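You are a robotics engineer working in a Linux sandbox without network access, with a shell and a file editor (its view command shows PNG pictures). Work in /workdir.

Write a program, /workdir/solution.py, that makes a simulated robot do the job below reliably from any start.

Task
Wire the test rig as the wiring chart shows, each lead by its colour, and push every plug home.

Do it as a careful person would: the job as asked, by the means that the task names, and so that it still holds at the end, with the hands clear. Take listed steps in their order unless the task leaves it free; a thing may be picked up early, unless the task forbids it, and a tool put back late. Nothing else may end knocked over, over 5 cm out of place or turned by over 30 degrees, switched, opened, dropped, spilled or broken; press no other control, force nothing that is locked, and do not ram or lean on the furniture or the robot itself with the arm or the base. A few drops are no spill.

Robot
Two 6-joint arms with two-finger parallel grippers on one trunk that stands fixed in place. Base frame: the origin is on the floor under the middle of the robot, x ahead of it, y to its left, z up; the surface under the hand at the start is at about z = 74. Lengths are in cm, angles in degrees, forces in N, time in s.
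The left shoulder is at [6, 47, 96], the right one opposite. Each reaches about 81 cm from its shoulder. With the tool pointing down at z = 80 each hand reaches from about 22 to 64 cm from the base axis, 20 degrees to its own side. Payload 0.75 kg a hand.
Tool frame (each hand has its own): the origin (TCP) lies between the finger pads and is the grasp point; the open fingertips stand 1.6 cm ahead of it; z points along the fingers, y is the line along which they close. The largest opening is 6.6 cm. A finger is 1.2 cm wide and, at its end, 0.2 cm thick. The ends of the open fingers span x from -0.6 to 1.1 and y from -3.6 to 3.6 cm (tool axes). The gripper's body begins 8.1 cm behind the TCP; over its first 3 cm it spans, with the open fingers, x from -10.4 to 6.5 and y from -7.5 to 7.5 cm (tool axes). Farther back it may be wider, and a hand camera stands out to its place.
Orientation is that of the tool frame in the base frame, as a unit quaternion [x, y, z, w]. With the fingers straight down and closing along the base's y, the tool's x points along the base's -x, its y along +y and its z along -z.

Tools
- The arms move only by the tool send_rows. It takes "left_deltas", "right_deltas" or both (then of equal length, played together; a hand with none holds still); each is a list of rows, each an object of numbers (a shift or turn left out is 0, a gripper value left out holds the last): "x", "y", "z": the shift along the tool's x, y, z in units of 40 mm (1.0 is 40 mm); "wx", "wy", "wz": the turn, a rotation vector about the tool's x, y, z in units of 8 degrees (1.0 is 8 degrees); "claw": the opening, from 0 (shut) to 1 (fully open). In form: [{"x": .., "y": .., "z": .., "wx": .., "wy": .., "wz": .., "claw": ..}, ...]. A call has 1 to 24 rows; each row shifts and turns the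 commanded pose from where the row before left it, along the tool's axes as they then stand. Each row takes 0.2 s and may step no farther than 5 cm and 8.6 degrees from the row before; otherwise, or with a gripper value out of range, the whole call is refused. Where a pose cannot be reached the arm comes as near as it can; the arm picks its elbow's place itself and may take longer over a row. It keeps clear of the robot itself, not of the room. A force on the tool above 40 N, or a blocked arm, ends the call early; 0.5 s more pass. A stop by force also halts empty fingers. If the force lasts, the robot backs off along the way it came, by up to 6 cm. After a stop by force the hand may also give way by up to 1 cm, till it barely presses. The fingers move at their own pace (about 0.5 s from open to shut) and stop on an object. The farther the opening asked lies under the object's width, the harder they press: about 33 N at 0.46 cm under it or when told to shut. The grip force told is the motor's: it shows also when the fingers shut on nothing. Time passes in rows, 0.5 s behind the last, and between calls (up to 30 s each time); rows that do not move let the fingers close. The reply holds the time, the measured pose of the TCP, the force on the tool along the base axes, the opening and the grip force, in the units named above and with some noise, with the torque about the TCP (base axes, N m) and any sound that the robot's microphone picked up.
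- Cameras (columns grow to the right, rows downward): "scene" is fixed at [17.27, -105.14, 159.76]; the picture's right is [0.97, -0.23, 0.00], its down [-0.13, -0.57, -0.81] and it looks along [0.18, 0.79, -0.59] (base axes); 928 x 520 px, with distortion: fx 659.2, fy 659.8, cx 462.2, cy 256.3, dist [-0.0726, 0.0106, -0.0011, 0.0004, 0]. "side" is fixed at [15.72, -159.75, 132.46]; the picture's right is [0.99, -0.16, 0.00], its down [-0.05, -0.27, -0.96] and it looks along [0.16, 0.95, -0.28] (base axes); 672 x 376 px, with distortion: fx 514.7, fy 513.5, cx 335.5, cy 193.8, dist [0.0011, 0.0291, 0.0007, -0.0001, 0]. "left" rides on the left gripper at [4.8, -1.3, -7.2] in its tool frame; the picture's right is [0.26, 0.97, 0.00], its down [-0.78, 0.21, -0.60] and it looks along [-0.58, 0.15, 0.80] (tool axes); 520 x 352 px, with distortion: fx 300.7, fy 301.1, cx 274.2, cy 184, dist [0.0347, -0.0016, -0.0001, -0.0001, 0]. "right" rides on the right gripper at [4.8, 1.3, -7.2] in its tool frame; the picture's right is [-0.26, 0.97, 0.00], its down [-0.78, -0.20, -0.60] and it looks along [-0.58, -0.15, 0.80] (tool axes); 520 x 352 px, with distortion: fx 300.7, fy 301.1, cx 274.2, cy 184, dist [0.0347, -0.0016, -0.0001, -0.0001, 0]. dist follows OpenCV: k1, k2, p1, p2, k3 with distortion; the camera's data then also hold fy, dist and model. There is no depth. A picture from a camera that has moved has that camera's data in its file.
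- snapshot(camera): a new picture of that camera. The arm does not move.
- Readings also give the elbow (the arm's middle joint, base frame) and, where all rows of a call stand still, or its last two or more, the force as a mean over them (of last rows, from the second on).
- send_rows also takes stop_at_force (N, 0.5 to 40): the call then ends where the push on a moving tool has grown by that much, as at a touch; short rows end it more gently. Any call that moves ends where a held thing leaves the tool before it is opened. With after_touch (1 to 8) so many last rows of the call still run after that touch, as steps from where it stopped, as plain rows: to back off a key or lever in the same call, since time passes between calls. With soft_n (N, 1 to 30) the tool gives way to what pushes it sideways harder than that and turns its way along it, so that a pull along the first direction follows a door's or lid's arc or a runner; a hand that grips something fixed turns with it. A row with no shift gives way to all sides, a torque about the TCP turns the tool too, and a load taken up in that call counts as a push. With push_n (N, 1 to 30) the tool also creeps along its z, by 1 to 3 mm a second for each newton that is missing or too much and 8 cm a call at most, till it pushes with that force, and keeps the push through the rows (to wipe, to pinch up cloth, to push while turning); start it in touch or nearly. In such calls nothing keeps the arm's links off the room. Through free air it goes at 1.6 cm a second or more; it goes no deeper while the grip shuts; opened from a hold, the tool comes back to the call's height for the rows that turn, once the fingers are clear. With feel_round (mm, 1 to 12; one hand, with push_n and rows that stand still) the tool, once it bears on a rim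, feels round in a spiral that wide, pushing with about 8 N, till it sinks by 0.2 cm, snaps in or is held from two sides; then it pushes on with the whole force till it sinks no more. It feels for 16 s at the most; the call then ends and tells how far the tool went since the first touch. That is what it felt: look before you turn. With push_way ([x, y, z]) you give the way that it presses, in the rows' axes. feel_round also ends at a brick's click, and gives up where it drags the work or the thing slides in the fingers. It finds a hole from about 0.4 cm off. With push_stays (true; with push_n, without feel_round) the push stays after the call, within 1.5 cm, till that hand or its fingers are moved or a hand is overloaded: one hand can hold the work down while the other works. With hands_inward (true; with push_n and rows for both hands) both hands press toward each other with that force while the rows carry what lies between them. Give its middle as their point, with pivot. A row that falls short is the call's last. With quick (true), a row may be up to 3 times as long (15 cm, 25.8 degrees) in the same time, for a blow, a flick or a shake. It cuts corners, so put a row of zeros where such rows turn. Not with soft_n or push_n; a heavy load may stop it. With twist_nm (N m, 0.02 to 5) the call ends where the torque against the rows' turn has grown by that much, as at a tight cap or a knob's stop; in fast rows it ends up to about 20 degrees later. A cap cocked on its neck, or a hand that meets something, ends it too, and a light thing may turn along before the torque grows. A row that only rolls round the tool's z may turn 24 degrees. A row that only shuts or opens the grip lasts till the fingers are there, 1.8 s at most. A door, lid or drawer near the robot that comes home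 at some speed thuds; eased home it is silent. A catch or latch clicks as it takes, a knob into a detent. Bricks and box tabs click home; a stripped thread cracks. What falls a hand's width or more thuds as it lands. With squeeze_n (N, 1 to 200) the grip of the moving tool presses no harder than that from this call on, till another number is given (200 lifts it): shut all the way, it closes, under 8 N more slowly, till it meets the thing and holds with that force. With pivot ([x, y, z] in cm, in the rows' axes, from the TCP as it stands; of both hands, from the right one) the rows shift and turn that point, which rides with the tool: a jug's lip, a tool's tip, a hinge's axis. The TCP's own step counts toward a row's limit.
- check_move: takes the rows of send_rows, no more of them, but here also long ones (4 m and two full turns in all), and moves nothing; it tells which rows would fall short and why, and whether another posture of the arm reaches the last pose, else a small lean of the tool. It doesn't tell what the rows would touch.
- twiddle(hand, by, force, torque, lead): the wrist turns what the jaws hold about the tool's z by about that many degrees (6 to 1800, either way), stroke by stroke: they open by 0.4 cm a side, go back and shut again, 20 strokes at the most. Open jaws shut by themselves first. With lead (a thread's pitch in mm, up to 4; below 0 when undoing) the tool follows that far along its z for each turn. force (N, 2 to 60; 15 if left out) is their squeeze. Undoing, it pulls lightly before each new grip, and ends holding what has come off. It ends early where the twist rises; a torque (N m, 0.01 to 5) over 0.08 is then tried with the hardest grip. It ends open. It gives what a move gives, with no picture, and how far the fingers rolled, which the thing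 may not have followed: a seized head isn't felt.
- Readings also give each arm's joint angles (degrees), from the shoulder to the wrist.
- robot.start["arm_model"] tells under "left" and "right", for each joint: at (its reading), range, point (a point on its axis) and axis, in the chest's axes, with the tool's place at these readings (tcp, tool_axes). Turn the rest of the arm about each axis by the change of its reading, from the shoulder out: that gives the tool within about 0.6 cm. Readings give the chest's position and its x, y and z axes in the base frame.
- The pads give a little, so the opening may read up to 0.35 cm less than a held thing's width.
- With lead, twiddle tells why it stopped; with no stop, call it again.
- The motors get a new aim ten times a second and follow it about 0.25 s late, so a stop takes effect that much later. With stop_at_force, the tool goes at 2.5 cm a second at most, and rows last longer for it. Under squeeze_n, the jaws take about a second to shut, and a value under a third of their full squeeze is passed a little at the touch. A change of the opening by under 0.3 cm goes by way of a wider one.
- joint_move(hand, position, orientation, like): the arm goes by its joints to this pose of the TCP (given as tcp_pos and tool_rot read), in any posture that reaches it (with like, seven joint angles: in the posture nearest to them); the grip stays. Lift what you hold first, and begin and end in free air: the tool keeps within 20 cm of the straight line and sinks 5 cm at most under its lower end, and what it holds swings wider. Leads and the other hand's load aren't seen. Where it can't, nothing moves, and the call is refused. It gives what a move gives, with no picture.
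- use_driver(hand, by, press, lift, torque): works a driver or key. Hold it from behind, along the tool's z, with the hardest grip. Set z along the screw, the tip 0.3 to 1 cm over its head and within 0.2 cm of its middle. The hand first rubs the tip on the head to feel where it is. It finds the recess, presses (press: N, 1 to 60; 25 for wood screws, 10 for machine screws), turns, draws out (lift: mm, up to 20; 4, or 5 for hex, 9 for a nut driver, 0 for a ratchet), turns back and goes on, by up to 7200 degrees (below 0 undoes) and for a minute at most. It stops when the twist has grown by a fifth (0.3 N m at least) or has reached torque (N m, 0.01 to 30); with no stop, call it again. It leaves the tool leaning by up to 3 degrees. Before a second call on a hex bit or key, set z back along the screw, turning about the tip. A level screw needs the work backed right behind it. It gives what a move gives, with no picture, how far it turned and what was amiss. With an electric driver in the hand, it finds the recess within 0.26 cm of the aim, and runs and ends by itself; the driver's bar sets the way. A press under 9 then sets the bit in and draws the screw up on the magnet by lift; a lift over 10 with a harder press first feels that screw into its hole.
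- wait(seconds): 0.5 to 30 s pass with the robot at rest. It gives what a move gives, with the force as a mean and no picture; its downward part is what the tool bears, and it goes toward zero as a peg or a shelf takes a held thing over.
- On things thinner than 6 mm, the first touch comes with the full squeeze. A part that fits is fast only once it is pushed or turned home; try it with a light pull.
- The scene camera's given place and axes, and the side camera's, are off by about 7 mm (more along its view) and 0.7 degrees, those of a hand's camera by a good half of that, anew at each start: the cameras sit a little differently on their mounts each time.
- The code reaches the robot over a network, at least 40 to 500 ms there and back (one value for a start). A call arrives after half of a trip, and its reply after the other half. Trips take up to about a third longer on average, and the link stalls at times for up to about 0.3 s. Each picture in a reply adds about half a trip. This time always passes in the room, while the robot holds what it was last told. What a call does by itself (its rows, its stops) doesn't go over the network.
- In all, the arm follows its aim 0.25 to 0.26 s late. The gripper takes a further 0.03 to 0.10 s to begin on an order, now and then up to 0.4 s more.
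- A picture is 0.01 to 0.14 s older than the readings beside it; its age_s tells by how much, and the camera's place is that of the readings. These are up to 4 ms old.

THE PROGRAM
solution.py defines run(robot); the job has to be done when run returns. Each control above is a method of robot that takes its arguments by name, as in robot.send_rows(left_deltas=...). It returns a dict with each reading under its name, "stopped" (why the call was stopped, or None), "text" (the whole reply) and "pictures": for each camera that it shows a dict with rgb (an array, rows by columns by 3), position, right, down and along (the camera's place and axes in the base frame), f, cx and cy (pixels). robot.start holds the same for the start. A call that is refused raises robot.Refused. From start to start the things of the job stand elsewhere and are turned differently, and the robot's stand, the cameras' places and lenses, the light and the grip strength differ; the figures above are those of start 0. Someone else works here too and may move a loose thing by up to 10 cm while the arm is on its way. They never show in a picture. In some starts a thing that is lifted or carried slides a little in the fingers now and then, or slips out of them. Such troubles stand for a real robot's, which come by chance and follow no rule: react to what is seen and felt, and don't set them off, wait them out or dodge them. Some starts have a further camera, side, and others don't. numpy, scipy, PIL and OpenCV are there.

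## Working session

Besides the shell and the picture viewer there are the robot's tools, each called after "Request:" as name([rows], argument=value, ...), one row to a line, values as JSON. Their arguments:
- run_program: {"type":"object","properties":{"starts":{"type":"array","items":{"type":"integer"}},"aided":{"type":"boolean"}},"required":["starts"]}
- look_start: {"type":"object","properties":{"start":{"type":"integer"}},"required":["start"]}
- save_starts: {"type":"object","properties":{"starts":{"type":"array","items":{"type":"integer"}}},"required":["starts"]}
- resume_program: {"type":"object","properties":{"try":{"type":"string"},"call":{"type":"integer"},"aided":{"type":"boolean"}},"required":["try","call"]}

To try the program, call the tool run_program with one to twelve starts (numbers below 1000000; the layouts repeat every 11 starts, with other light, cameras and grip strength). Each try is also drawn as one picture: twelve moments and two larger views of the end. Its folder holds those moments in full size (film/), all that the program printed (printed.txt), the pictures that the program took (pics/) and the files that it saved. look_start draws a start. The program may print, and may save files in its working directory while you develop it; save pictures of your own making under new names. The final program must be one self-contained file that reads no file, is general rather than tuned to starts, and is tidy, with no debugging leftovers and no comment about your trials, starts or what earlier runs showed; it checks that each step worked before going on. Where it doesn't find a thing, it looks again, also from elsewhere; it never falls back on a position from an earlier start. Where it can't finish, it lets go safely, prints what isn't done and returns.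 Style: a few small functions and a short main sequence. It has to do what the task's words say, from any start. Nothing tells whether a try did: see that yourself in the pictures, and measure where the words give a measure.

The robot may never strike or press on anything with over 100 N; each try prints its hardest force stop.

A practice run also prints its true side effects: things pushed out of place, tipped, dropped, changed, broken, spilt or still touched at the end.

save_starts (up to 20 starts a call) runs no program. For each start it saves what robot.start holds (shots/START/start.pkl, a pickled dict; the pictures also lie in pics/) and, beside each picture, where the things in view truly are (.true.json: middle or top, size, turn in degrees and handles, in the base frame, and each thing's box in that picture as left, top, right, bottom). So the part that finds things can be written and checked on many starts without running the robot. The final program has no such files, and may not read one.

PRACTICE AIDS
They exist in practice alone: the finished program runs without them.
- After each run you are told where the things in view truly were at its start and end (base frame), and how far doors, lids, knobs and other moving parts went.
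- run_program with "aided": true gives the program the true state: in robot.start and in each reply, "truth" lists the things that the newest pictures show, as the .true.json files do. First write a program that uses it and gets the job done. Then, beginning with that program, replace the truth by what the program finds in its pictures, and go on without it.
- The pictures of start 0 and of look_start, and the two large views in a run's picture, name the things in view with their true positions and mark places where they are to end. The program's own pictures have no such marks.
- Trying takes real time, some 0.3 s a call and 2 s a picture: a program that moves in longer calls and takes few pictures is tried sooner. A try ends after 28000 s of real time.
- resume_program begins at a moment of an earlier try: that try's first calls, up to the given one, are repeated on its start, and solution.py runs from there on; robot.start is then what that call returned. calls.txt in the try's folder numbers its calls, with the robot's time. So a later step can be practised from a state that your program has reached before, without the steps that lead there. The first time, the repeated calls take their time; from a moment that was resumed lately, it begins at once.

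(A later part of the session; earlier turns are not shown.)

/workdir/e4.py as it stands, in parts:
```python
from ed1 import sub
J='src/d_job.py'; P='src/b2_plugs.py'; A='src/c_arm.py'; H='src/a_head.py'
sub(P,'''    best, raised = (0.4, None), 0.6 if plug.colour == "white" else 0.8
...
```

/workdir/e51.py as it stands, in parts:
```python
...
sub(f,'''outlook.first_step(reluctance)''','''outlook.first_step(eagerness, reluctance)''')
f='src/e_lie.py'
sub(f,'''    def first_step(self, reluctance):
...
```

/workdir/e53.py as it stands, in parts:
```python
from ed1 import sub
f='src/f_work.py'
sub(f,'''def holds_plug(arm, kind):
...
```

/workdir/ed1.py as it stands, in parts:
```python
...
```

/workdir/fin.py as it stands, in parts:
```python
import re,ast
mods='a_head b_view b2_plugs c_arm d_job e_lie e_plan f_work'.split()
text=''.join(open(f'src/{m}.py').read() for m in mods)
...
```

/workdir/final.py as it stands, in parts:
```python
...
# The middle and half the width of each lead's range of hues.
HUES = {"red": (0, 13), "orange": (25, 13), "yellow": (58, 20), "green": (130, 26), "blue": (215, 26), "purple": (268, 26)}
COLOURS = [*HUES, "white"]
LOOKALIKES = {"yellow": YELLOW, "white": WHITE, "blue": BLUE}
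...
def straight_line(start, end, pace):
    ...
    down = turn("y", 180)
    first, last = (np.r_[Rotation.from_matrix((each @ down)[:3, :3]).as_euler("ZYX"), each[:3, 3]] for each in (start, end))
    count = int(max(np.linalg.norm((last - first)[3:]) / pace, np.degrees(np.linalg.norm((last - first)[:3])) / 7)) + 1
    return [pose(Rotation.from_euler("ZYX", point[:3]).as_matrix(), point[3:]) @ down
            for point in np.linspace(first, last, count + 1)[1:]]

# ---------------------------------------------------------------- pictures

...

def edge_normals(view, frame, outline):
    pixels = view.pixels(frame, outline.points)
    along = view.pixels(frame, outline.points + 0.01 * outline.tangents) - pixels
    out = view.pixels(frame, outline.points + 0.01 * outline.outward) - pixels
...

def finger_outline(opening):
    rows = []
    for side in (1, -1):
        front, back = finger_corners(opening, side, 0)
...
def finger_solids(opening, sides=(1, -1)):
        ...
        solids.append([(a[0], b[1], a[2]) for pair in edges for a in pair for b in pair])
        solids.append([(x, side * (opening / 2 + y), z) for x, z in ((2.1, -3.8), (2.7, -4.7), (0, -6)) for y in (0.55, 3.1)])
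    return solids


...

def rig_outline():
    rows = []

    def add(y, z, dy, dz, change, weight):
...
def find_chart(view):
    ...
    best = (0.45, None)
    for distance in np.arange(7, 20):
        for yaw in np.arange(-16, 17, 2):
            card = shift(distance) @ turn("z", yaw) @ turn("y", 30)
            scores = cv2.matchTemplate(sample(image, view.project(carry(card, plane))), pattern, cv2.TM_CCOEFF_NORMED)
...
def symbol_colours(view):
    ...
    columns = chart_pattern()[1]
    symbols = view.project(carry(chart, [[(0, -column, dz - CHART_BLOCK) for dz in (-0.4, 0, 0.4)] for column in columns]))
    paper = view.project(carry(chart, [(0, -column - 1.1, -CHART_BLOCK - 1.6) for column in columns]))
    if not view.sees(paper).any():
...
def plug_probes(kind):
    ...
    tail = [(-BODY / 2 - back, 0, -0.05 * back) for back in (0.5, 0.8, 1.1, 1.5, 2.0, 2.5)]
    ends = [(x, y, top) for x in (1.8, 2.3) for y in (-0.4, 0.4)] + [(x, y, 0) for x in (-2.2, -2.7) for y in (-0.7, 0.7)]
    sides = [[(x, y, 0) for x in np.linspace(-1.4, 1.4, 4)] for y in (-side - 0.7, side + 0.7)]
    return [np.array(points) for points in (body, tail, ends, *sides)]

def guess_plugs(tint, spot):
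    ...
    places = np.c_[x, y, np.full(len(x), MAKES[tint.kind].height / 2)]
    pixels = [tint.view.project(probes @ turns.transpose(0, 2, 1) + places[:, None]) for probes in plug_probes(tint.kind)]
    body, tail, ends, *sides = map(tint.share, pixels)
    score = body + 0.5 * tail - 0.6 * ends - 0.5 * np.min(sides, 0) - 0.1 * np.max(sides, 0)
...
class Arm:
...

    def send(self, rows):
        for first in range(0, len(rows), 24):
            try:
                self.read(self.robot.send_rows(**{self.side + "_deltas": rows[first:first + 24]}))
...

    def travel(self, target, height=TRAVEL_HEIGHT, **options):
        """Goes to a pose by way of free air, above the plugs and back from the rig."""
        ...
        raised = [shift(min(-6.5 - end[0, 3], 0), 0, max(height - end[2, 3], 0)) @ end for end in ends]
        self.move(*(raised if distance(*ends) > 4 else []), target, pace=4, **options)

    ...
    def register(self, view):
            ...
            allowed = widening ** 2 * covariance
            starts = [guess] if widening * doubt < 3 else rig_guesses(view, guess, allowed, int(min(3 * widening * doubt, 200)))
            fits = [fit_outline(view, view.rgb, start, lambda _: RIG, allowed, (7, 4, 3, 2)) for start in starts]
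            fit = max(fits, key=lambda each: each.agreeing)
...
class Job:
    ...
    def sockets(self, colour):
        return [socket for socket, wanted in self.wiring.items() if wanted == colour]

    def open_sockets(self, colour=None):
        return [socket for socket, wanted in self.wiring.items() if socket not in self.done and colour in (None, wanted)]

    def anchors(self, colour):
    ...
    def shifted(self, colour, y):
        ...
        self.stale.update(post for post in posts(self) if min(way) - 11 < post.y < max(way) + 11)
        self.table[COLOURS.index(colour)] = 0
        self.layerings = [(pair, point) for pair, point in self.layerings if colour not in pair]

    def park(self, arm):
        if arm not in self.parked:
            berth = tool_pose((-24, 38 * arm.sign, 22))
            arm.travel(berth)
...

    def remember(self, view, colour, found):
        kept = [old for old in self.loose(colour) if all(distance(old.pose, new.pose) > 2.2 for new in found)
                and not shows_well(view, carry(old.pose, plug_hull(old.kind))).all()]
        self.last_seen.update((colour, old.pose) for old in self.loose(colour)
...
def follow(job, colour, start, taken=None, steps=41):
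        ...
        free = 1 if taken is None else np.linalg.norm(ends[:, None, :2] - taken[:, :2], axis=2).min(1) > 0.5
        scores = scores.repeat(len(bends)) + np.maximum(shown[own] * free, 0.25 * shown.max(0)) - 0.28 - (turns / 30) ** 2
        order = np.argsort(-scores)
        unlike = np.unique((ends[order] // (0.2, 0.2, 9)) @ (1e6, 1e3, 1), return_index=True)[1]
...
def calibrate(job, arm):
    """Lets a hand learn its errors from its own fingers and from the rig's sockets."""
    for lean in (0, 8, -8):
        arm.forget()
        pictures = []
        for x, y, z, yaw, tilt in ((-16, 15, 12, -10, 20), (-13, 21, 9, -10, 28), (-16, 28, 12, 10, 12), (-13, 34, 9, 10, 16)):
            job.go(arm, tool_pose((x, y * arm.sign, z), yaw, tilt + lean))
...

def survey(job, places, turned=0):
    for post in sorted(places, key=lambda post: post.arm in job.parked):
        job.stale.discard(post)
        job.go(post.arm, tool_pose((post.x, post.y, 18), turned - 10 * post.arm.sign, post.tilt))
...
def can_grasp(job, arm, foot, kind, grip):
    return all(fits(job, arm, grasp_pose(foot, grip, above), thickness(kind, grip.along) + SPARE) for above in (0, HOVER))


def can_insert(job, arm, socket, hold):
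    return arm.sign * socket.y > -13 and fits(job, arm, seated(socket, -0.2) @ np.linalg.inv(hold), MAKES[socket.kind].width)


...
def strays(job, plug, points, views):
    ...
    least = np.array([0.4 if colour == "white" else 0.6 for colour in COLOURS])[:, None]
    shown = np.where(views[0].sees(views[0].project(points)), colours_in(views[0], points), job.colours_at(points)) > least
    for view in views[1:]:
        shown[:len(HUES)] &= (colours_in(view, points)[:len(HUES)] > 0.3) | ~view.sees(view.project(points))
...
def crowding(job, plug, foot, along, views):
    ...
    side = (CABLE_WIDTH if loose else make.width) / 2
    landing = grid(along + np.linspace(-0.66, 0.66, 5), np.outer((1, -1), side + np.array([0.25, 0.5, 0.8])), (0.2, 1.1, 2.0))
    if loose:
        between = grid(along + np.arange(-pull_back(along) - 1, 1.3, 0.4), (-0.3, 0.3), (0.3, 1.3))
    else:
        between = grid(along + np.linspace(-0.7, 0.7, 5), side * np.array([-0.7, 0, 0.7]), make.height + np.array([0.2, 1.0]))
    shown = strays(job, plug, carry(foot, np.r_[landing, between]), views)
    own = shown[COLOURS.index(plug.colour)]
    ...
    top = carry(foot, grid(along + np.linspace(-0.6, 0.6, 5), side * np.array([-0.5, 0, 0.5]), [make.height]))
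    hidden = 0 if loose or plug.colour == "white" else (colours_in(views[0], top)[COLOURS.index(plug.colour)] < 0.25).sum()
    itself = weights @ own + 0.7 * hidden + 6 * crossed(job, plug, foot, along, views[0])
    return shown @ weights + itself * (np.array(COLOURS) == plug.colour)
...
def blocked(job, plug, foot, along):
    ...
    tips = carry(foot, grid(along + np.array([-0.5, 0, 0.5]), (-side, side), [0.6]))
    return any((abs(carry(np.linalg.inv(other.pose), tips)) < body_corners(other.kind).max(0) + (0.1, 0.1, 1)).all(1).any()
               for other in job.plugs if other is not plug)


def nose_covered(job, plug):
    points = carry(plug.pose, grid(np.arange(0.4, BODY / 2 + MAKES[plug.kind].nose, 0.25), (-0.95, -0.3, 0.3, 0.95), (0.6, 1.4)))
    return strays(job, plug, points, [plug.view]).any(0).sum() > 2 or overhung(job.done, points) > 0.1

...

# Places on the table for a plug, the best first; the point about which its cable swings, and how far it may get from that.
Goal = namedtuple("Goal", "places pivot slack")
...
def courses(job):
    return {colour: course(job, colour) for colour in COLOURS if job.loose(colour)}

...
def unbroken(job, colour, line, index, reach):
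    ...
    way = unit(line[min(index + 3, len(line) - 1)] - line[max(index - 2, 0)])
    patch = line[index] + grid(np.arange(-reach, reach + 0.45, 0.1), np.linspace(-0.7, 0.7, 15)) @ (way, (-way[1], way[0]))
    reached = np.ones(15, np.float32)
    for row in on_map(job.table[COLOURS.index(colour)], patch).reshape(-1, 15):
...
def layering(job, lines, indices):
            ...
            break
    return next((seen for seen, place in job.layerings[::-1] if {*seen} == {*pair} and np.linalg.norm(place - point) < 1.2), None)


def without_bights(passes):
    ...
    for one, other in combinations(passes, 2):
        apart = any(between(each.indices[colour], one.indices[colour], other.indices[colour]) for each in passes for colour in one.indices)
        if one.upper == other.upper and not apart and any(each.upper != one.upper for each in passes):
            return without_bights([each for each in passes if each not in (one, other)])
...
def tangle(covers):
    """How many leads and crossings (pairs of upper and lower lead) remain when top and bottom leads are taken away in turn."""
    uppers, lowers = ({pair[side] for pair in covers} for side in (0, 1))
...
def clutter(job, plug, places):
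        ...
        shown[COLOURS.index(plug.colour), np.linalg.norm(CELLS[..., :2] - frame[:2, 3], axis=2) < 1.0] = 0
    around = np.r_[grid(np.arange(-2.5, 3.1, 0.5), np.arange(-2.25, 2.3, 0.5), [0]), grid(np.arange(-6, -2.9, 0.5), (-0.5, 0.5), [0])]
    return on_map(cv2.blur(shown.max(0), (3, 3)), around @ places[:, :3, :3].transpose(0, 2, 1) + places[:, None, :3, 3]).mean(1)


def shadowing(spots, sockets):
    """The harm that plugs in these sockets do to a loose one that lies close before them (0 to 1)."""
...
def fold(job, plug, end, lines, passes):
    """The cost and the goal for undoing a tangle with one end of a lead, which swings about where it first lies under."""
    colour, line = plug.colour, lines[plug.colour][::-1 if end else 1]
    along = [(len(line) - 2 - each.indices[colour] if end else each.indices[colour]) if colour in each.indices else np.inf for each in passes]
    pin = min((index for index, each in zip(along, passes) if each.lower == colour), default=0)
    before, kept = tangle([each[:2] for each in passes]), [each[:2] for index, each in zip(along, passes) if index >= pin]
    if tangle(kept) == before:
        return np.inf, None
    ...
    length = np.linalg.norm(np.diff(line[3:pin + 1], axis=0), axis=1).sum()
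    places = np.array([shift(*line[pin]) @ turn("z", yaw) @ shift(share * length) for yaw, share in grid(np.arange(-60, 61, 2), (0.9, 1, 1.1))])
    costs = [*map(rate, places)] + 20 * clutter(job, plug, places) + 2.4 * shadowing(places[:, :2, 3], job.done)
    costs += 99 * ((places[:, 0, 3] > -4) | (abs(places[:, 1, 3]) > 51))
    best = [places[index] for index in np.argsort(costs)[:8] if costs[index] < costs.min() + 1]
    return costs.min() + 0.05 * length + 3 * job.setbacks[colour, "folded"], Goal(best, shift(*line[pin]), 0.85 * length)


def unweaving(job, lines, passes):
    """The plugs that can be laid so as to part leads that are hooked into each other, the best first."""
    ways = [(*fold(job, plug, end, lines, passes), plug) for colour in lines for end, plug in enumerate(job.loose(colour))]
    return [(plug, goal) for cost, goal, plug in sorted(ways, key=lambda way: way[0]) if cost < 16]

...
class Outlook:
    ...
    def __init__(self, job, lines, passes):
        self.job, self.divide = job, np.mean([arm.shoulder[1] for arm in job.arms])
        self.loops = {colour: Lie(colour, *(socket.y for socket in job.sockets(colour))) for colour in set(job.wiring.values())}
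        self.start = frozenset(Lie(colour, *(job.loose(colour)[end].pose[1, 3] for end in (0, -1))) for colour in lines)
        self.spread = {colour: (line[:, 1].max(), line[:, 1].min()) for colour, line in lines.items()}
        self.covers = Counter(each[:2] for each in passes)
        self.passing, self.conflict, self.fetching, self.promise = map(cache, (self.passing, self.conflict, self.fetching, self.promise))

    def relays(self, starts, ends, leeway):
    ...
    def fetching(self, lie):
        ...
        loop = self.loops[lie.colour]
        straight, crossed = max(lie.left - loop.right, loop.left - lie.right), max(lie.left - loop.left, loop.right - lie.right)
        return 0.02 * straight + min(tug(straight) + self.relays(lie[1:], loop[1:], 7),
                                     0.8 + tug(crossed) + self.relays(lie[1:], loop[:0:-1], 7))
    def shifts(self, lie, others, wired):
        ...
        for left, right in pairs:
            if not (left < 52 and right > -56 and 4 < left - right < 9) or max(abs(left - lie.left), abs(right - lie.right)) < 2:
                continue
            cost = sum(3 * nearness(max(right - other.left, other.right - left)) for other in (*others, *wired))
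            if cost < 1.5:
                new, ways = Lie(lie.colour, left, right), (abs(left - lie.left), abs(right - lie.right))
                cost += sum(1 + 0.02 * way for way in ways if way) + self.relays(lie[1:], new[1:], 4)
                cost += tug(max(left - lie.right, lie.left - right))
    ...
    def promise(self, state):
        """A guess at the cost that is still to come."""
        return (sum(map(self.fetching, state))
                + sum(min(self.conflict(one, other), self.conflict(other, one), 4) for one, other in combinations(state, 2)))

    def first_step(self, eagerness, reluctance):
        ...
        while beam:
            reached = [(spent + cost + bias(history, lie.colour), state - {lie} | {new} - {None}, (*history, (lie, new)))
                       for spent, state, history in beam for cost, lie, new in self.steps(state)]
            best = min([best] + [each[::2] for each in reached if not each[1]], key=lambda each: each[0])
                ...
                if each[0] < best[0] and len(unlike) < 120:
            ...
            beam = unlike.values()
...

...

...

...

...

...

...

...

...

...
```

```bash
cd /workdir && cat > e54.py <<'E'
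import re
from ed1 import sub
A,B,P,C,D,L,N,F=['src/%s.py'%m for m in 'a_head b_view b2_plugs c_arm d_job e_lie e_plan f_work'.split()]
def rx(files,a,b):
    for f in files:
        t=open(f).read(); open(f,'w').write(re.sub(a,b,t))

sub(A,'''"green": (130, 26), "blue": (215, 26), "purple": (268, 26)}''','''"green": (130, 26),
        "blue": (215, 26), "purple": (268, 26)}''')
sub(A,'''    first, last = (np.r_[Rotation.from_matrix((each @ down)[:3, :3]).as_euler("ZYX"), each[:3, 3]] for each in (start, end))
''','''    first, last = (np.r_[Rotation.from_matrix((each @ down)[:3, :3]).as_euler("ZYX"), each[:3, 3]]
                   for each in (start, end))
''')
sub(P,'''    symbols = view.project(carry(chart, [[(0, -column, dz - CHART_BLOCK) for dz in (-0.4, 0, 0.4)] for column in columns]))
''','''    spots = [[(0, -column, dz - CHART_BLOCK) for dz in (-0.4, 0, 0.4)] for column in columns]
    symbols = view.project(carry(chart, spots))
''')
sub(P,'''for y in (-0.4, 0.4)] + [(x, y, 0) for x in (-2.2, -2.7) for y in (-0.7, 0.7)]
''','''for y in (-0.4, 0.4)]
    ends += [(x, y, 0) for x in (-2.2, -2.7) for y in (-0.7, 0.7)]
''')
sub(P,'''+ places[:, None]) for probes in plug_probes(tint.kind)]''','''+ places[:, None])
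              for probes in plug_probes(tint.kind)]''')
sub(P,'''    for distance in np.arange(7, 20):''','''    for behind in np.arange(7, 20):''')
sub(P,'''card = shift(distance) @''','''card = shift(behind) @''')
sub(B,'''        solids.append([(x, side * (opening / 2 + y), z) for x, z in ((2.1, -3.8), (2.7, -4.7), (0, -6)) for y in (0.55, 3.1)])
''','''        solids.append([(x, side * (opening / 2 + y), z)
                       for x, z in ((2.1, -3.8), (2.7, -4.7), (0, -6)) for y in (0.55, 3.1)])
''')
sub(B,'''def edge_normals(view, frame, outline):
''','''def edge_normals(view, frame, outline):
    """The pixels of an outline's points, and the outward direction in the picture at each."""
''')
sub(B,'''def finger_outline(opening):
''','''def finger_outline(opening):
    """The edges of both fingers that the hand's camera sees."""
''')
sub(B,'''def rig_outline():
''','''def rig_outline():
    """The edges of the sockets' plates and holes, and of the devices' feet."""
''')
sub(C,'''            starts = [guess] if widening * doubt < 3 else rig_guesses(view, guess, allowed, int(min(3 * widening * doubt, 200)))
''','''            trials = int(min(3 * widening * doubt, 200))
            starts = [guess] if widening * doubt < 3 else rig_guesses(view, guess, allowed, trials)
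''')
sub(C,'''    def send(self, rows):
''','''    def send(self, rows):
        """Plays rows, counts the sounds of plugs that snap in or pop out, and raises a mishap at a stop."""
''')
sub(D,'''        return [socket for socket, wanted in self.wiring.items() if socket not in self.done and colour in (None, wanted)]
''','''        return [socket for socket, wanted in self.wiring.items()
                if socket not in self.done and colour in (None, wanted)]
''')
sub(D,'''        scores = scores.repeat(len(bends)) + np.maximum(shown[own] * free, 0.25 * shown.max(0)) - 0.28 - (turns / 30) ** 2
''','''        evidence = np.maximum(shown[own] * free, 0.25 * shown.max(0))
        scores = scores.repeat(len(bends)) + evidence - 0.28 - (turns / 30) ** 2
''')
sub(D,'''    for lean in (0, 8, -8):
''','''    stances = (-16, 15, 12, -10, 20), (-13, 21, 9, -10, 28), (-16, 28, 12, 10, 12), (-13, 34, 9, 10, 16)
    for lean in (0, 8, -8):
''')
sub(D,'''in ((-16, 15, 12, -10, 20), (-13, 21, 9, -10, 28), (-16, 28, 12, 10, 12), (-13, 34, 9, 10, 16)):''','in stances:')
sub(D,'''    return all(fits(job, arm, grasp_pose(foot, grip, above), thickness(kind, grip.along) + SPARE) for above in (0, HOVER))
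''','''    opening = thickness(kind, grip.along) + SPARE
    return all(fits(job, arm, grasp_pose(foot, grip, above), opening) for above in (0, HOVER))
''')
sub(D,'''    return arm.sign * socket.y > -13 and fits(job, arm, seated(socket, -0.2) @ np.linalg.inv(hold), MAKES[socket.kind].width)
''','''    tool = seated(socket, -0.2) @ np.linalg.inv(hold)
    return arm.sign * socket.y > -13 and fits(job, arm, tool, MAKES[socket.kind].width)
''')
sub(D,'''    shown = np.where(views[0].sees(views[0].project(points)), colours_in(views[0], points), job.colours_at(points)) > least
''','''    in_sight = views[0].sees(views[0].project(points))
    shown = np.where(in_sight, colours_in(views[0], points), job.colours_at(points)) > least
''')
sub(D,'''    landing = grid(along + np.linspace(-0.66, 0.66, 5), np.outer((1, -1), side + np.array([0.25, 0.5, 0.8])), (0.2, 1.1, 2.0))
    if loose:
        between = grid(''','''    flanks = np.outer((1, -1), side + np.array([0.25, 0.5, 0.8]))
    landing = grid(along + np.linspace(-0.66, 0.66, 5), flanks, (0.2, 1.1, 2.0))
    if loose:
        inside = grid(''')
sub(D,'''        between = grid(along + np.linspace(-0.7, 0.7, 5), side * np.array([-0.7, 0, 0.7]), make.height + np.array([0.2, 1.0]))
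''','''        inside = grid(along + np.linspace(-0.7, 0.7, 5), side * np.array([-0.7, 0, 0.7]),
                      make.height + np.array([0.2, 1.0]))
''')
rx([D],r'np\.r_\[landing, between\]','np.r_[landing, inside]'); rx([D],r'len\(between\)','len(inside)')
sub(D,'''    hidden = 0 if loose or plug.colour == "white" else (colours_in(views[0], top)[COLOURS.index(plug.colour)] < 0.25).sum()
''','''    covered = colours_in(views[0], top)[COLOURS.index(plug.colour)] < 0.25
    hidden = 0 if loose or plug.colour == "white" else covered.sum()
''')
sub(D,'''    return any((abs(carry(np.linalg.inv(other.pose), tips)) < body_corners(other.kind).max(0) + (0.1, 0.1, 1)).all(1).any()
               for other in job.plugs if other is not plug)
''','''    bodies = [(other.pose, body_corners(other.kind).max(0) + (0.1, 0.1, 1)) for other in job.plugs if other is not plug]
    return any((abs(carry(np.linalg.inv(frame), tips)) < half).all(1).any() for frame, half in bodies)
''')
sub(D,'''    points = carry(plug.pose, grid(np.arange(0.4, BODY / 2 + MAKES[plug.kind].nose, 0.25), (-0.95, -0.3, 0.3, 0.95), (0.6, 1.4)))
''','''    """Whether something lies over the front of a plug, so that this can't be lifted straight up."""
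    front = np.arange(0.4, BODY / 2 + MAKES[plug.kind].nose, 0.25)
    points = carry(plug.pose, grid(front, (-0.95, -0.3, 0.3, 0.95), (0.6, 1.4)))
''')
sub(D,'''    def remember(self, view, colour, found):
''','''    def remember(self, view, colour, found):
        """Takes in the plugs found in a view, and keeps those that it couldn't have shown."""
''')
sub(D,'''def survey(job, places, turned=0):
''','''def survey(job, places, turned=0):
    """Looks over the table from these posts."""
''')
sub(D,'''    def park(self, arm):
''','''    def park(self, arm):
        """Takes a hand up and back, clear of the work."""
''')
sub(L,'''# Places on the table for a plug, the best first; the point about which its cable swings, and how far it may get from that.''','''# Places on the table for a plug, the best first; the point about which its cable swings, and how far it reaches.''')
sub(L,'''    patch = line[index] + grid(np.arange(-reach, reach + 0.45, 0.1), np.linspace(-0.7, 0.7, 15)) @ (way, (-way[1], way[0]))
''','''    offsets = grid(np.arange(-reach, reach + 0.45, 0.1), np.linspace(-0.7, 0.7, 15))
    patch = line[index] + offsets @ (way, (-way[1], way[0]))
''')
sub(L,'''    return next((seen for seen, place in job.layerings[::-1] if {*seen} == {*pair} and np.linalg.norm(place - point) < 1.2), None)
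''','''    known = [seen for seen, place in job.layerings if {*seen} == {*pair} and np.linalg.norm(place - point) < 1.2]
    return known[-1] if known else None
''')
sub(L,'''other.indices[colour]) for each in passes for colour in one.indices)''','''other.indices[colour])
                    for each in passes for colour in one.indices)''')
sub(L,'''"""How many leads and crossings (pairs of upper and lower lead) remain when top and bottom leads are taken away in turn."""''','''"""How many leads and crossings (pairs of upper and lower lead) remain when top and bottom leads go in turn."""''')
sub(L,'''np.arange(-2.25, 2.3, 0.5), [0]), grid(np.arange(-6, -2.9, 0.5), (-0.5, 0.5), [0])]
    return on_map(cv2.blur(shown.max(0), (3, 3)), around @ places[:, :3, :3].transpose(0, 2, 1) + places[:, None, :3, 3]).mean(1)
''','''np.arange(-2.25, 2.3, 0.5), [0]),
                   grid(np.arange(-6, -2.9, 0.5), (-0.5, 0.5), [0])]
    points = around @ places[:, :3, :3].transpose(0, 2, 1) + places[:, None, :3, 3]
    return on_map(cv2.blur(shown.max(0), (3, 3)), points).mean(1)
''')
sub(L,'''"""The cost and the goal for undoing a tangle with one end of a lead, which swings about where it first lies under."""''','''"""The cost and the goal for undoing a tangle with one end of a lead, swung about where it first lies under."""''')
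sub(L,'''    along = [(len(line) - 2 - each.indices[colour] if end else each.indices[colour]) if colour in each.indices else np.inf for each in passes]
''','''    along = [(len(line) - 2 - each.indices[colour] if end else each.indices[colour])
             if colour in each.indices else np.inf for each in passes]
''')
sub(L,'''    before, kept = tangle([each[:2] for each in passes]), [each[:2] for index, each in zip(along, passes) if index >= pin]
''','''    before = tangle([each[:2] for each in passes])
    kept = [each[:2] for index, each in zip(along, passes) if index >= pin]
''')
sub(L,'''@ shift(share * length) for yaw, share in''','''@ shift(share * length)
                       for yaw, share in''')
sub(L,'''    return costs.min() + 0.05 * length + 3 * job.setbacks[colour, "folded"], Goal(best, shift(*line[pin]), 0.85 * length)
''','''    cost = costs.min() + 0.05 * length + 3 * job.setbacks[colour, "folded"]
    return cost, Goal(best, shift(*line[pin]), 0.85 * length)
''')
sub(L,'''    ways = [(*fold(job, plug, end, lines, passes), plug) for colour in lines for end''','''    ways = [(*fold(job, plug, end, lines, passes), plug)
            for colour in lines for end''')
sub(L,'''job.sockets(colour))) for colour in set(job.wiring.values())}''','''job.sockets(colour)))
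                      for colour in job.wiring.values()}''')
sub(L,'''        self.passing, self.conflict, self.fetching, self.promise = map(cache, (self.passing, self.conflict, self.fetching, self.promise))
''','''        self.passing, self.conflict = cache(self.passing), cache(self.conflict)
        self.fetching, self.promise = cache(self.fetching), cache(self.promise)
''')
sub(L,'''        straight, crossed = max(lie.left - loop.right, loop.left - lie.right), max(lie.left - loop.left, loop.right - lie.right)
''','''        straight = max(lie.left - loop.right, loop.left - lie.right)
        crossed = max(lie.left - loop.left, loop.right - lie.right)
''')
sub(L,'''            if not (left < 52 and right > -56 and 4 < left - right < 9) or max(abs(left - lie.left), abs(right - lie.right)) < 2:
''','''            ways = abs(left - lie.left), abs(right - lie.right)
            if not (left < 52 and right > -56 and 4 < left - right < 9) or max(ways) < 2:
''')
sub(L,'''                new, ways = Lie(lie.colour, left, right), (abs(left - lie.left), abs(right - lie.right))
''','''                new = Lie(lie.colour, left, right)
''')
sub(L,'''        return (sum(map(self.fetching, state))
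                + sum(min(self.conflict(one, other), self.conflict(other, one), 4) for one, other in combinations(state, 2)))
''','''        clashes = (min(self.conflict(one, other), self.conflict(other, one), 4) for one, other in combinations(state, 2))
        return sum(map(self.fetching, state)) + sum(clashes)
''')
sub(L,'''state - {lie} | {new} - {None}, (*history, (lie, new)))''','''state - {lie} | {new} - {None},
                        (*history, (lie, new)))''')
sub(L,'''                    unlike.setdefault(frozenset((lie.colour, lie in self.start or middle(lie) // 5) for lie in each[1]), each)
''','''                    sketch = frozenset((lie.colour, lie in self.start or middle(lie) // 5) for lie in each[1])
                    unlike.setdefault(sketch, each)
''')
sub(N,'''    cage = grid(along + np.array([-1.2, -0.3, 0.6]), np.array([-0.5, 0, 0.5]) * (thickness(plug.kind, along) + SPARE), [0])
''','''    opening = thickness(plug.kind, along) + SPARE
    cage = grid(along + np.array([-1.2, -0.3, 0.6]), np.array([-0.5, 0, 0.5]) * opening, [0])
''')
sub(N,'''    cost += 6 * crowd / (crowd + 5) if along < -BODY / 2 else min(0.3 * crowd, 0.6 + 0.04 * crowd) + np.interp(fixed, (3, 12), (0, 1))
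''','''    if along < -BODY / 2:
        cost += 6 * crowd / (crowd + 5)
    else:
        cost += min(0.3 * crowd, 0.6 + 0.04 * crowd) + np.interp(fixed, (3, 12), (0, 1))
''')
sub(N,'''< CABLE_LENGTH - length for anchor in anchors)]''','''< CABLE_LENGTH - length
                       for anchor in anchors)]''')
sub(N,'''        if clean and by_body:
            direct = any_grip(job, foot, plug.kind, along, goal.places) if goal else direct_grip(job, foot, socket, along)
''','''        if clean and by_body:
            direct = onward_grip(job, foot, along, socket, goal)
''')
sub(N,'''def plan_for(job''','''def onward_grip(job, foot, along, socket, goal):
    """An arm and a grip that can take a plug from this place right to its goal, or else its socket; or None."""
    return any_grip(job, foot, socket.kind, along, goal.places) if goal else direct_grip(job, foot, socket, along)


def plan_for(job''')
sub(N,'''"""The plan for the plug of a lead that should go in first: it neither passes over its twin, nor drags or covers it."""''','''"""The plan for the plug of a lead that should go in first, so as not to pass over, drag or cover its twin."""''')
sub(N,'''        for twin, last in zip((each.pose for each in job.loose(colour) if each is not plug), set(job.sockets(colour)) - {socket}):
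            cost += 4 * between(twin[1, 3], y, socket.y) + 2.4 * shadowing(twin[:2, 3], [socket]) + tug(abs(twin[1, 3] - socket.y))
''','''        twins = [each.pose for each in job.loose(colour) if each is not plug]
        for twin, last in zip(twins, set(job.sockets(colour)) - {socket}):
            cost += 4 * between(twin[1, 3], y, socket.y) + 2.4 * shadowing(twin[:2, 3], [socket])
            cost += tug(abs(twin[1, 3] - socket.y))
''')
sub(N,'''        plans.append(plan_for(job, plug, [plug.view], min(job.open_sockets(colour), key=lambda socket: harm(plug, socket)), None))
''','''        nearest = min(job.open_sockets(colour), key=lambda socket: harm(plug, socket))
        plans.append(plan_for(job, plug, [plug.view], nearest, None))
''')
sub(N,'''- 0.1 * x + 0.03 * abs(yaw) + 2.4 * shadowing(places[:, :2, 3], job.done)
''','''- 0.1 * x + 0.03 * abs(yaw)
    costs += 2.4 * shadowing(places[:, :2, 3], job.done)
''')
sub(N,'''def plan_errand(job, errand):
''','''def plan_errand(job, errand):
    """The plan for an errand's next move, or None."""
''')
sub(N,'''"""A clear place within reach of start to lay a held lead's plug down, if possible one that leads on to its socket."""''','''"""A clear place within reach of start for a held lead's plug, if possible one that leads on to its socket."""''')
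sub(N,'''    held, tail = (((np.linalg.inv(start) @ places @ shift(along))[:, :2, 3] - (along, 0)) for along in (grip.along, grip.along - 10))
''','''    held, tail = ((np.linalg.inv(start) @ places @ shift(along))[:, :2, 3] - (along, 0)
                  for along in (grip.along, grip.along - 10))
''')
sub(N,'''+ 0.3 * np.maximum(3 - moved, 0) + 0.025 * abs(y - bound_for(plan.socket, plan.goal))
''','''+ 0.3 * np.maximum(3 - moved, 0)
    costs += 0.025 * abs(y - bound_for(plan.socket, plan.goal))
''')
sub(N,'''is not None) and can_grasp(job, plan.arm, place, plug.kind, grip)):''','''is not None)
                and can_grasp(job, plan.arm, place, plug.kind, grip)):''')
sub(N,'''            onward = all(any_grip(job, foot, plug.kind, -0.4, plan.goal.places) if plan.goal else direct_grip(job, foot, plan.socket, -0.4)
                         for foot in (shift(1.5, side) @ each for each in (sprung, place) for side in (-2, 2)))
''','''            onward = all(onward_grip(job, shift(1.5, side) @ each, -0.4, plan.socket, plan.goal)
                         for each in (sprung, place) for side in (-2, 2))
''')
sub(F,'''        plug = plan.plug
        look_down(job, nearer_first(job, plug.pose[1, 3] + 5 * plan.arm.sign)[0], plug.pose, 20 * np.sin(7 * job.setbacks[plug.colour]))
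        if not any(other.view is job.fresh[-1] and distance(other.pose, plug.pose) < 2.2 for other in job.loose(plug.colour)):
''','''        plug = plan.plug
        arm = nearer_first(job, plug.pose[1, 3] + 5 * plan.arm.sign)[0]
        look_down(job, arm, plug.pose, 20 * np.sin(7 * job.setbacks[plug.colour]))
        seen = [other for other in job.loose(plug.colour) if other.view is job.fresh[-1]]
        if not any(distance(other.pose, plug.pose) < 2.2 for other in seen):
''')
sub(F,'''[COLOURS.index(colour)].reshape(len(feet), 2, -1).mean(2)
    score = shown @ (1, -0.5)''','''[COLOURS.index(colour)]
    score = shown.reshape(len(feet), 2, -1).mean(2) @ (1, -0.5)''')
sub(F,'''"""Whether the fingers hold just the plug; a square one that keeps rolling onto an edge may be held by its diagonal."""''','''"""Whether the fingers hold just the plug; a square one that keeps rolling over may be held by its diagonal."""''')
sub(F,'''        return shift(y=arm.skew + aside + out * outward) @ seated(socket, nose - depth, above + up) @ np.linalg.inv(hold)
''','''        plug = shift(y=arm.skew + aside + out * outward) @ seated(socket, nose - depth, above + up)
        return plug @ np.linalg.inv(hold)
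''')
sub(F,'''"""Carries a plug as high and as far back as its cable allows, so that this peels off the table and comes down behind it."""''','''"""Carries a plug as high and as far back as its cable allows, which peels off the table and lands behind it."""''')
sub(F,'''"""How far to tip a plug that is held by the wrong faces; a twisted cable allows only one way, so the ways take turns."""''','''"""How far to tip a plug that is held by the wrong faces; a twisted cable resists one way, so they take turns."""''')
sub(F,'''"""Lays a held lead's plug at its goal or in a clear place, not far off if another cable may come along; gives that place."""''','''"""Lays a held lead's plug at its goal or in a clear place, near by if another cable may come along; tells where."""''')
sub(F,'''        height = lift_height(grip.along)
        arm.move(grasp_pose(start, grip, height), grasp_pose(place @ shift(-0.3 * grip.along), grip, height - 1), pace=1.5)
''','''        height, beyond = lift_height(grip.along), place @ shift(-0.3 * grip.along)
        arm.move(grasp_pose(start, grip, height), grasp_pose(beyond, grip, height - 1), pace=1.5)
''')
sub(F,'''            plans += [Plan(cost + 0.1 * abs(len(plans) - inward), plug, socket, foot, *grip, clean, False, None)] if grip else []
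''','''            if grip:
                plans.append(Plan(cost + 0.1 * abs(len(plans) - inward), plug, socket, foot, *grip, clean, False, None))
''')
sub(F,'''Grip(-0.4, tilt, False))) for tilt in TILTS''','''Grip(-0.4, tilt, False)))
            for tilt in TILTS''')
sub(F,'''def put_down(arm):
''','''def put_down(arm):
    """Lowers what a hand holds to the table, so that it won't fall."""
''')
sub(F,'''def measure_gap(job, socket):
''','''def measure_gap(job, socket):
    """Looks at a seated plug, from other sides if need be, until it shows how far it stands out."""
''')
sub(F,'for step in range(90):','for _ in range(90):'); sub(F,'note("PLAN", step,','note("PLAN", 0,')
# names that hid one another
G=[D,L,N,F]
rx(G,r'(?<![\w.])middle\(','midway('); rx(G,r'(?<![\w.])fits\(','hand_fits('); rx(G,r'(?<![\w.])pick\(','pick_up(')
rx([D],r'(?<![\w.])crossed\(','crosses_itself('); rx([N],r'(?<![\w.])plans\(','options(')
E
python e54.py && python fin.py && python t50.py && awk 'length($0)>120 {print NR":"$0}' final.py
cat > eq.py <<'E'
"""python eq.py FILE RUN[:n]... : does FILE send the same calls as the logged run?"""
import sys,time
from rl import *
class Refused(Exception): pass
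class Differs(BaseException): pass
def flat(kw): return np.array([v for x in kw.values() if isinstance(x,list) for r in x for v in (r.values() if isinstance(r,dict) else [r])],float)
class Replay:
    Refused=Refused
    def __init__(s,log): s.log=log; s.i=0; s.start=log[0][2]; s.worst=0
    def __getattr__(s,name):
        def call(**kw):
            s.i+=1
            if s.i>=len(s.log): raise Differs('log ended')
            n,k,r=s.log[s.i]; a,b=flat(kw),flat(k)
            if n!=name or list(k)!=list(kw) or a.shape!=b.shape or (len(a) and abs(a-b).max()>1e-2): raise Differs((n,name,a.shape,b.shape,a.shape==b.shape and len(a) and abs(a-b).max()))
            s.worst=max(s.worst,abs(a-b).max() if len(a) else 0)
            if 'refused' in r: raise Refused(r['refused'])
            if r.get('pictures'): r=dict(r,pictures={k:dict(p,rgb=cv2.imread(p['file'])[...,::-1].copy()) for k,p in r['pictures'].items()})
            return r
        return call
for run in sys.argv[2:]:
    run,_,lim=run.partition(':'); log=rload(run,False)[:int(lim or 9999)]
    for p in log[0][2]['pictures'].values(): p['rgb']=cv2.imread(p['file'])[...,::-1].copy()
    g={'__name__':'m'}; exec(open(sys.argv[1]).read(),g); rp=Replay(log); t=time.time()
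    try: g['run'](rp); end='same to the end'
    except Differs as e: end=repr(e)
    print(run,rp.i,len(log)-1,end,'worst %.1e'%rp.worst,'%.0f s'%(time.time()-t),flush=True)
E
(OMP_NUM_THREADS=1 timeout 560 python eq.py final.py 029_start126 > eq1.out 2>&1 &) ; OMP_NUM_THREADS=1 timeout 560 python eq.py final.py 029_start129; sleep 5; cat eq1.out
```

```text
2226 lines; longest 121
unused top ['run']
View unused methods []
Tint unused methods []
Mishap unused methods []
Arm unused methods []
Job unused methods []
Outlook unused methods []
stored never read set()
travel shadows {'options'}
201 functions; longest [(38, 'register'), (29, 'rig_outline'), (28, 'move'), (28, 'free_place'), (27, 'wire_up'), (27, 'lay_down'), (26, 'solve'), (25, 'insert'), (25, 'fold'), (24, 'pick_up'), (23, 'look_close'), (22, 'plug_in'), (22, 'follow'), (22, 'fit_outline')]
no docstring ['read', 'run']
long lines [(120, 1), (125, 0), (130, 0), (135, 0)]
1599:        clashes = (min(self.conflict(one, other), self.conflict(other, one), 4) for one, other in combinations(state, 2))
029_start129 734 734 same to the end worst 0.0e+00 229 s
029_start126 626 626 same to the end worst 0.0e+00 170 s
```

```bash
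cd /workdir && cat > e55.py <<'E'
from ed1 import sub
C,L,F='src/c_arm.py','src/e_lie.py','src/f_work.py'
sub(C,'height=TRAVEL_HEIGHT, **options):','height=TRAVEL_HEIGHT, claw=None):')
sub(C,'target, pace=4, **options)','target, pace=4, claw=claw)')
sub(L,'''self.conflict(other, one), 4) for one, other in combinations(state, 2))''','''self.conflict(other, one), 4)
                   for one, other in combinations(state, 2))''')
sub(L,'for colour in COLOURS if job.loose(colour)}','for colour in COLOURS if job.loose(colour) and job.open_sockets(colour)}')
sub(F,'''def run(robot):
    job = Job(robot)
''','''def run(robot):
    """Calibrates, reads the chart, wires and inspects the rig, and takes the hands clear."""
    job = Job(robot)
''')
E
python e55.py && grep -n "\.travel(" src/*.py && python fin.py && python t50.py | tail -4 && OMP_NUM_THREADS=1 python eq.py final.py 029_start121:200 && cp final.py solution.py && rm -rf src_030 && cp -r src src_030 && cp final.py final_030.py && tail -60 solution.py
```

```text
src/d_job.py:68:            arm.travel(berth)
src/d_job.py:79:        arm.travel(target, claw=opening)
src/f_work.py:209:        arm.travel(shift(y=backdrop) @ waiting @ np.linalg.inv(hold), height)
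src/f_work.py:257:        arm.travel(grasp_pose(place, grip, 3))
2228 lines; longest 120
stored never read set()
201 functions; longest [(38, 'register'), (29, 'rig_outline'), (28, 'move'), (28, 'free_place'), (27, 'wire_up'), (27, 'lay_down'), (26, 'solve'), (25, 'insert'), (25, 'fold'), (24, 'pick_up'), (23, 'look_close'), (22, 'plug_in'), (22, 'follow'), (22, 'fit_outline')]
no docstring ['read']
long lines [(120, 0), (125, 0), (130, 0), (135, 0)]
029_start121 130 199 Differs(('send_rows', 'send_rows', (42,), (31,), False)) worst 0.0e+00 62 s
        if not job.under_way():
            carefully(job, catch_up)
        plan = best_plan(job)
        while not plan and searches:
            turned, job.least_quality = searches.pop(0)
            job.plugs = []
            carefully(job, survey, posts(job), turned)
            carefully(job, catch_up)
            plan = best_plan(job)
            for socket in [] if plan else job.unseen():
                carefully(job, reel_in, socket)
                plan = best_plan(job)
        if not plan:
            return
        missing, pops = len(job.unseen()), job.heard("pop")
        if not carefully(job, attempt, plan):
            job.setbacks[plan.plug.colour] += 0.3
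        if job.heard("pop") > pops:
            inspect(job)


def measure_gap(job, socket):
    """Looks at a seated plug, from other sides if need be, until it shows how far it stands out."""
    arm = nearer_first(job, socket.y + 0.1)[0]
    for aside, yaw in ((-2.2, 0), (0, 25), (0, -25)):
        if socket in job.done and socket not in job.gaps:
            job.go(arm, aimed((-1.5, socket.y + aside, SOCKET_Z), yaw, 14, (-4, 0, 10)))
            job.look(arm)


def inspect(job):
    """Measures how each plug sits and presses home any that isn't seen to be so; tells whether all were."""
    for socket in SOCKETS:
        carefully(job, measure_gap, socket)
    gaps = {socket: job.gaps.get(socket, 0.25) for socket in SOCKETS if socket in job.done}
    loose = [socket for socket, gap in gaps.items() if gap > (0.3 if job.setbacks[socket] else 0.16)]
    for socket in loose:
        job.setbacks[socket] += 1
        carefully(job, press_home, socket, gaps[socket])
    return not loose and not job.open_sockets()


def run(robot):
    """Calibrates, reads the chart, wires and inspects the rig, and takes the hands clear."""
    job = Job(robot)
    try:
        for arm in job.arms:
            calibrate(job, arm)
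        job.wiring = read_chart(job)
        for _ in range(4):
            wire_up(job)
            if inspect(job):
                break
    except Mishap as mishap:
        print("Stopped:", mishap)
    for arm in job.arms:
        carefully(job, Job.park, arm)
    for socket in SOCKETS:
        if socket not in job.done:
            print("Not wired:", socket.name)
```

```bash
cd /workdir && python - <<'E'
t=open('runs/029_start121/solution.py').read().split('\nimport time\n\nNOTES')[0]
open('/tmp/old.py','w').write(t+'\nimport time\ndef note(*a,**k): pass\n')
E
grep -n " order " runs/029_start121/notes.txt | sed -n 8,11p | cut -c1-150
for s in 1 2 3; do (echo "old seed $s $(PYTHONHASHSEED=$s OMP_NUM_THREADS=1 python eq.py /tmp/old.py 029_start121:140)") & (echo "new seed $s $(PYTHONHASHSEED=$s OMP_NUM_THREADS=1 python eq.py final.py 029_start121:140)"); wait; done
```

```text
57:156 order 13.68 or ye pu(5/-1>-18/-24) bl re wh pu gr
68:192 order 13.19 ye pu(5/-1>-18/-24) bl wh pu gr re
71:195 order 12.72 ye pu(5/-1>-18/-24) bl wh pu gr re
81:219 order 11.22 ye pu(5/-1>-18/-24) bl wh pu re gr
new seed 1 029_start121 130 139 Differs(('send_rows', 'send_rows', (42,), (31,), False)) worst 0.0e+00 55 s
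old seed 1 029_start121 130 139 Differs(('send_rows', 'send_rows', (42,), (31,), False)) worst 0.0e+00 57 s
old seed 2 029_start121 140 139 Differs('log ended') worst 0.0e+00 52 s
new seed 2 029_start121 140 139 Differs('log ended') worst 0.0e+00 56 s
new seed 3 029_start121 140 139 Differs('log ended') worst 0.0e+00 48 s
old seed 3 029_start121 140 139 Differs('log ended') worst 0.0e+00 48 s
```

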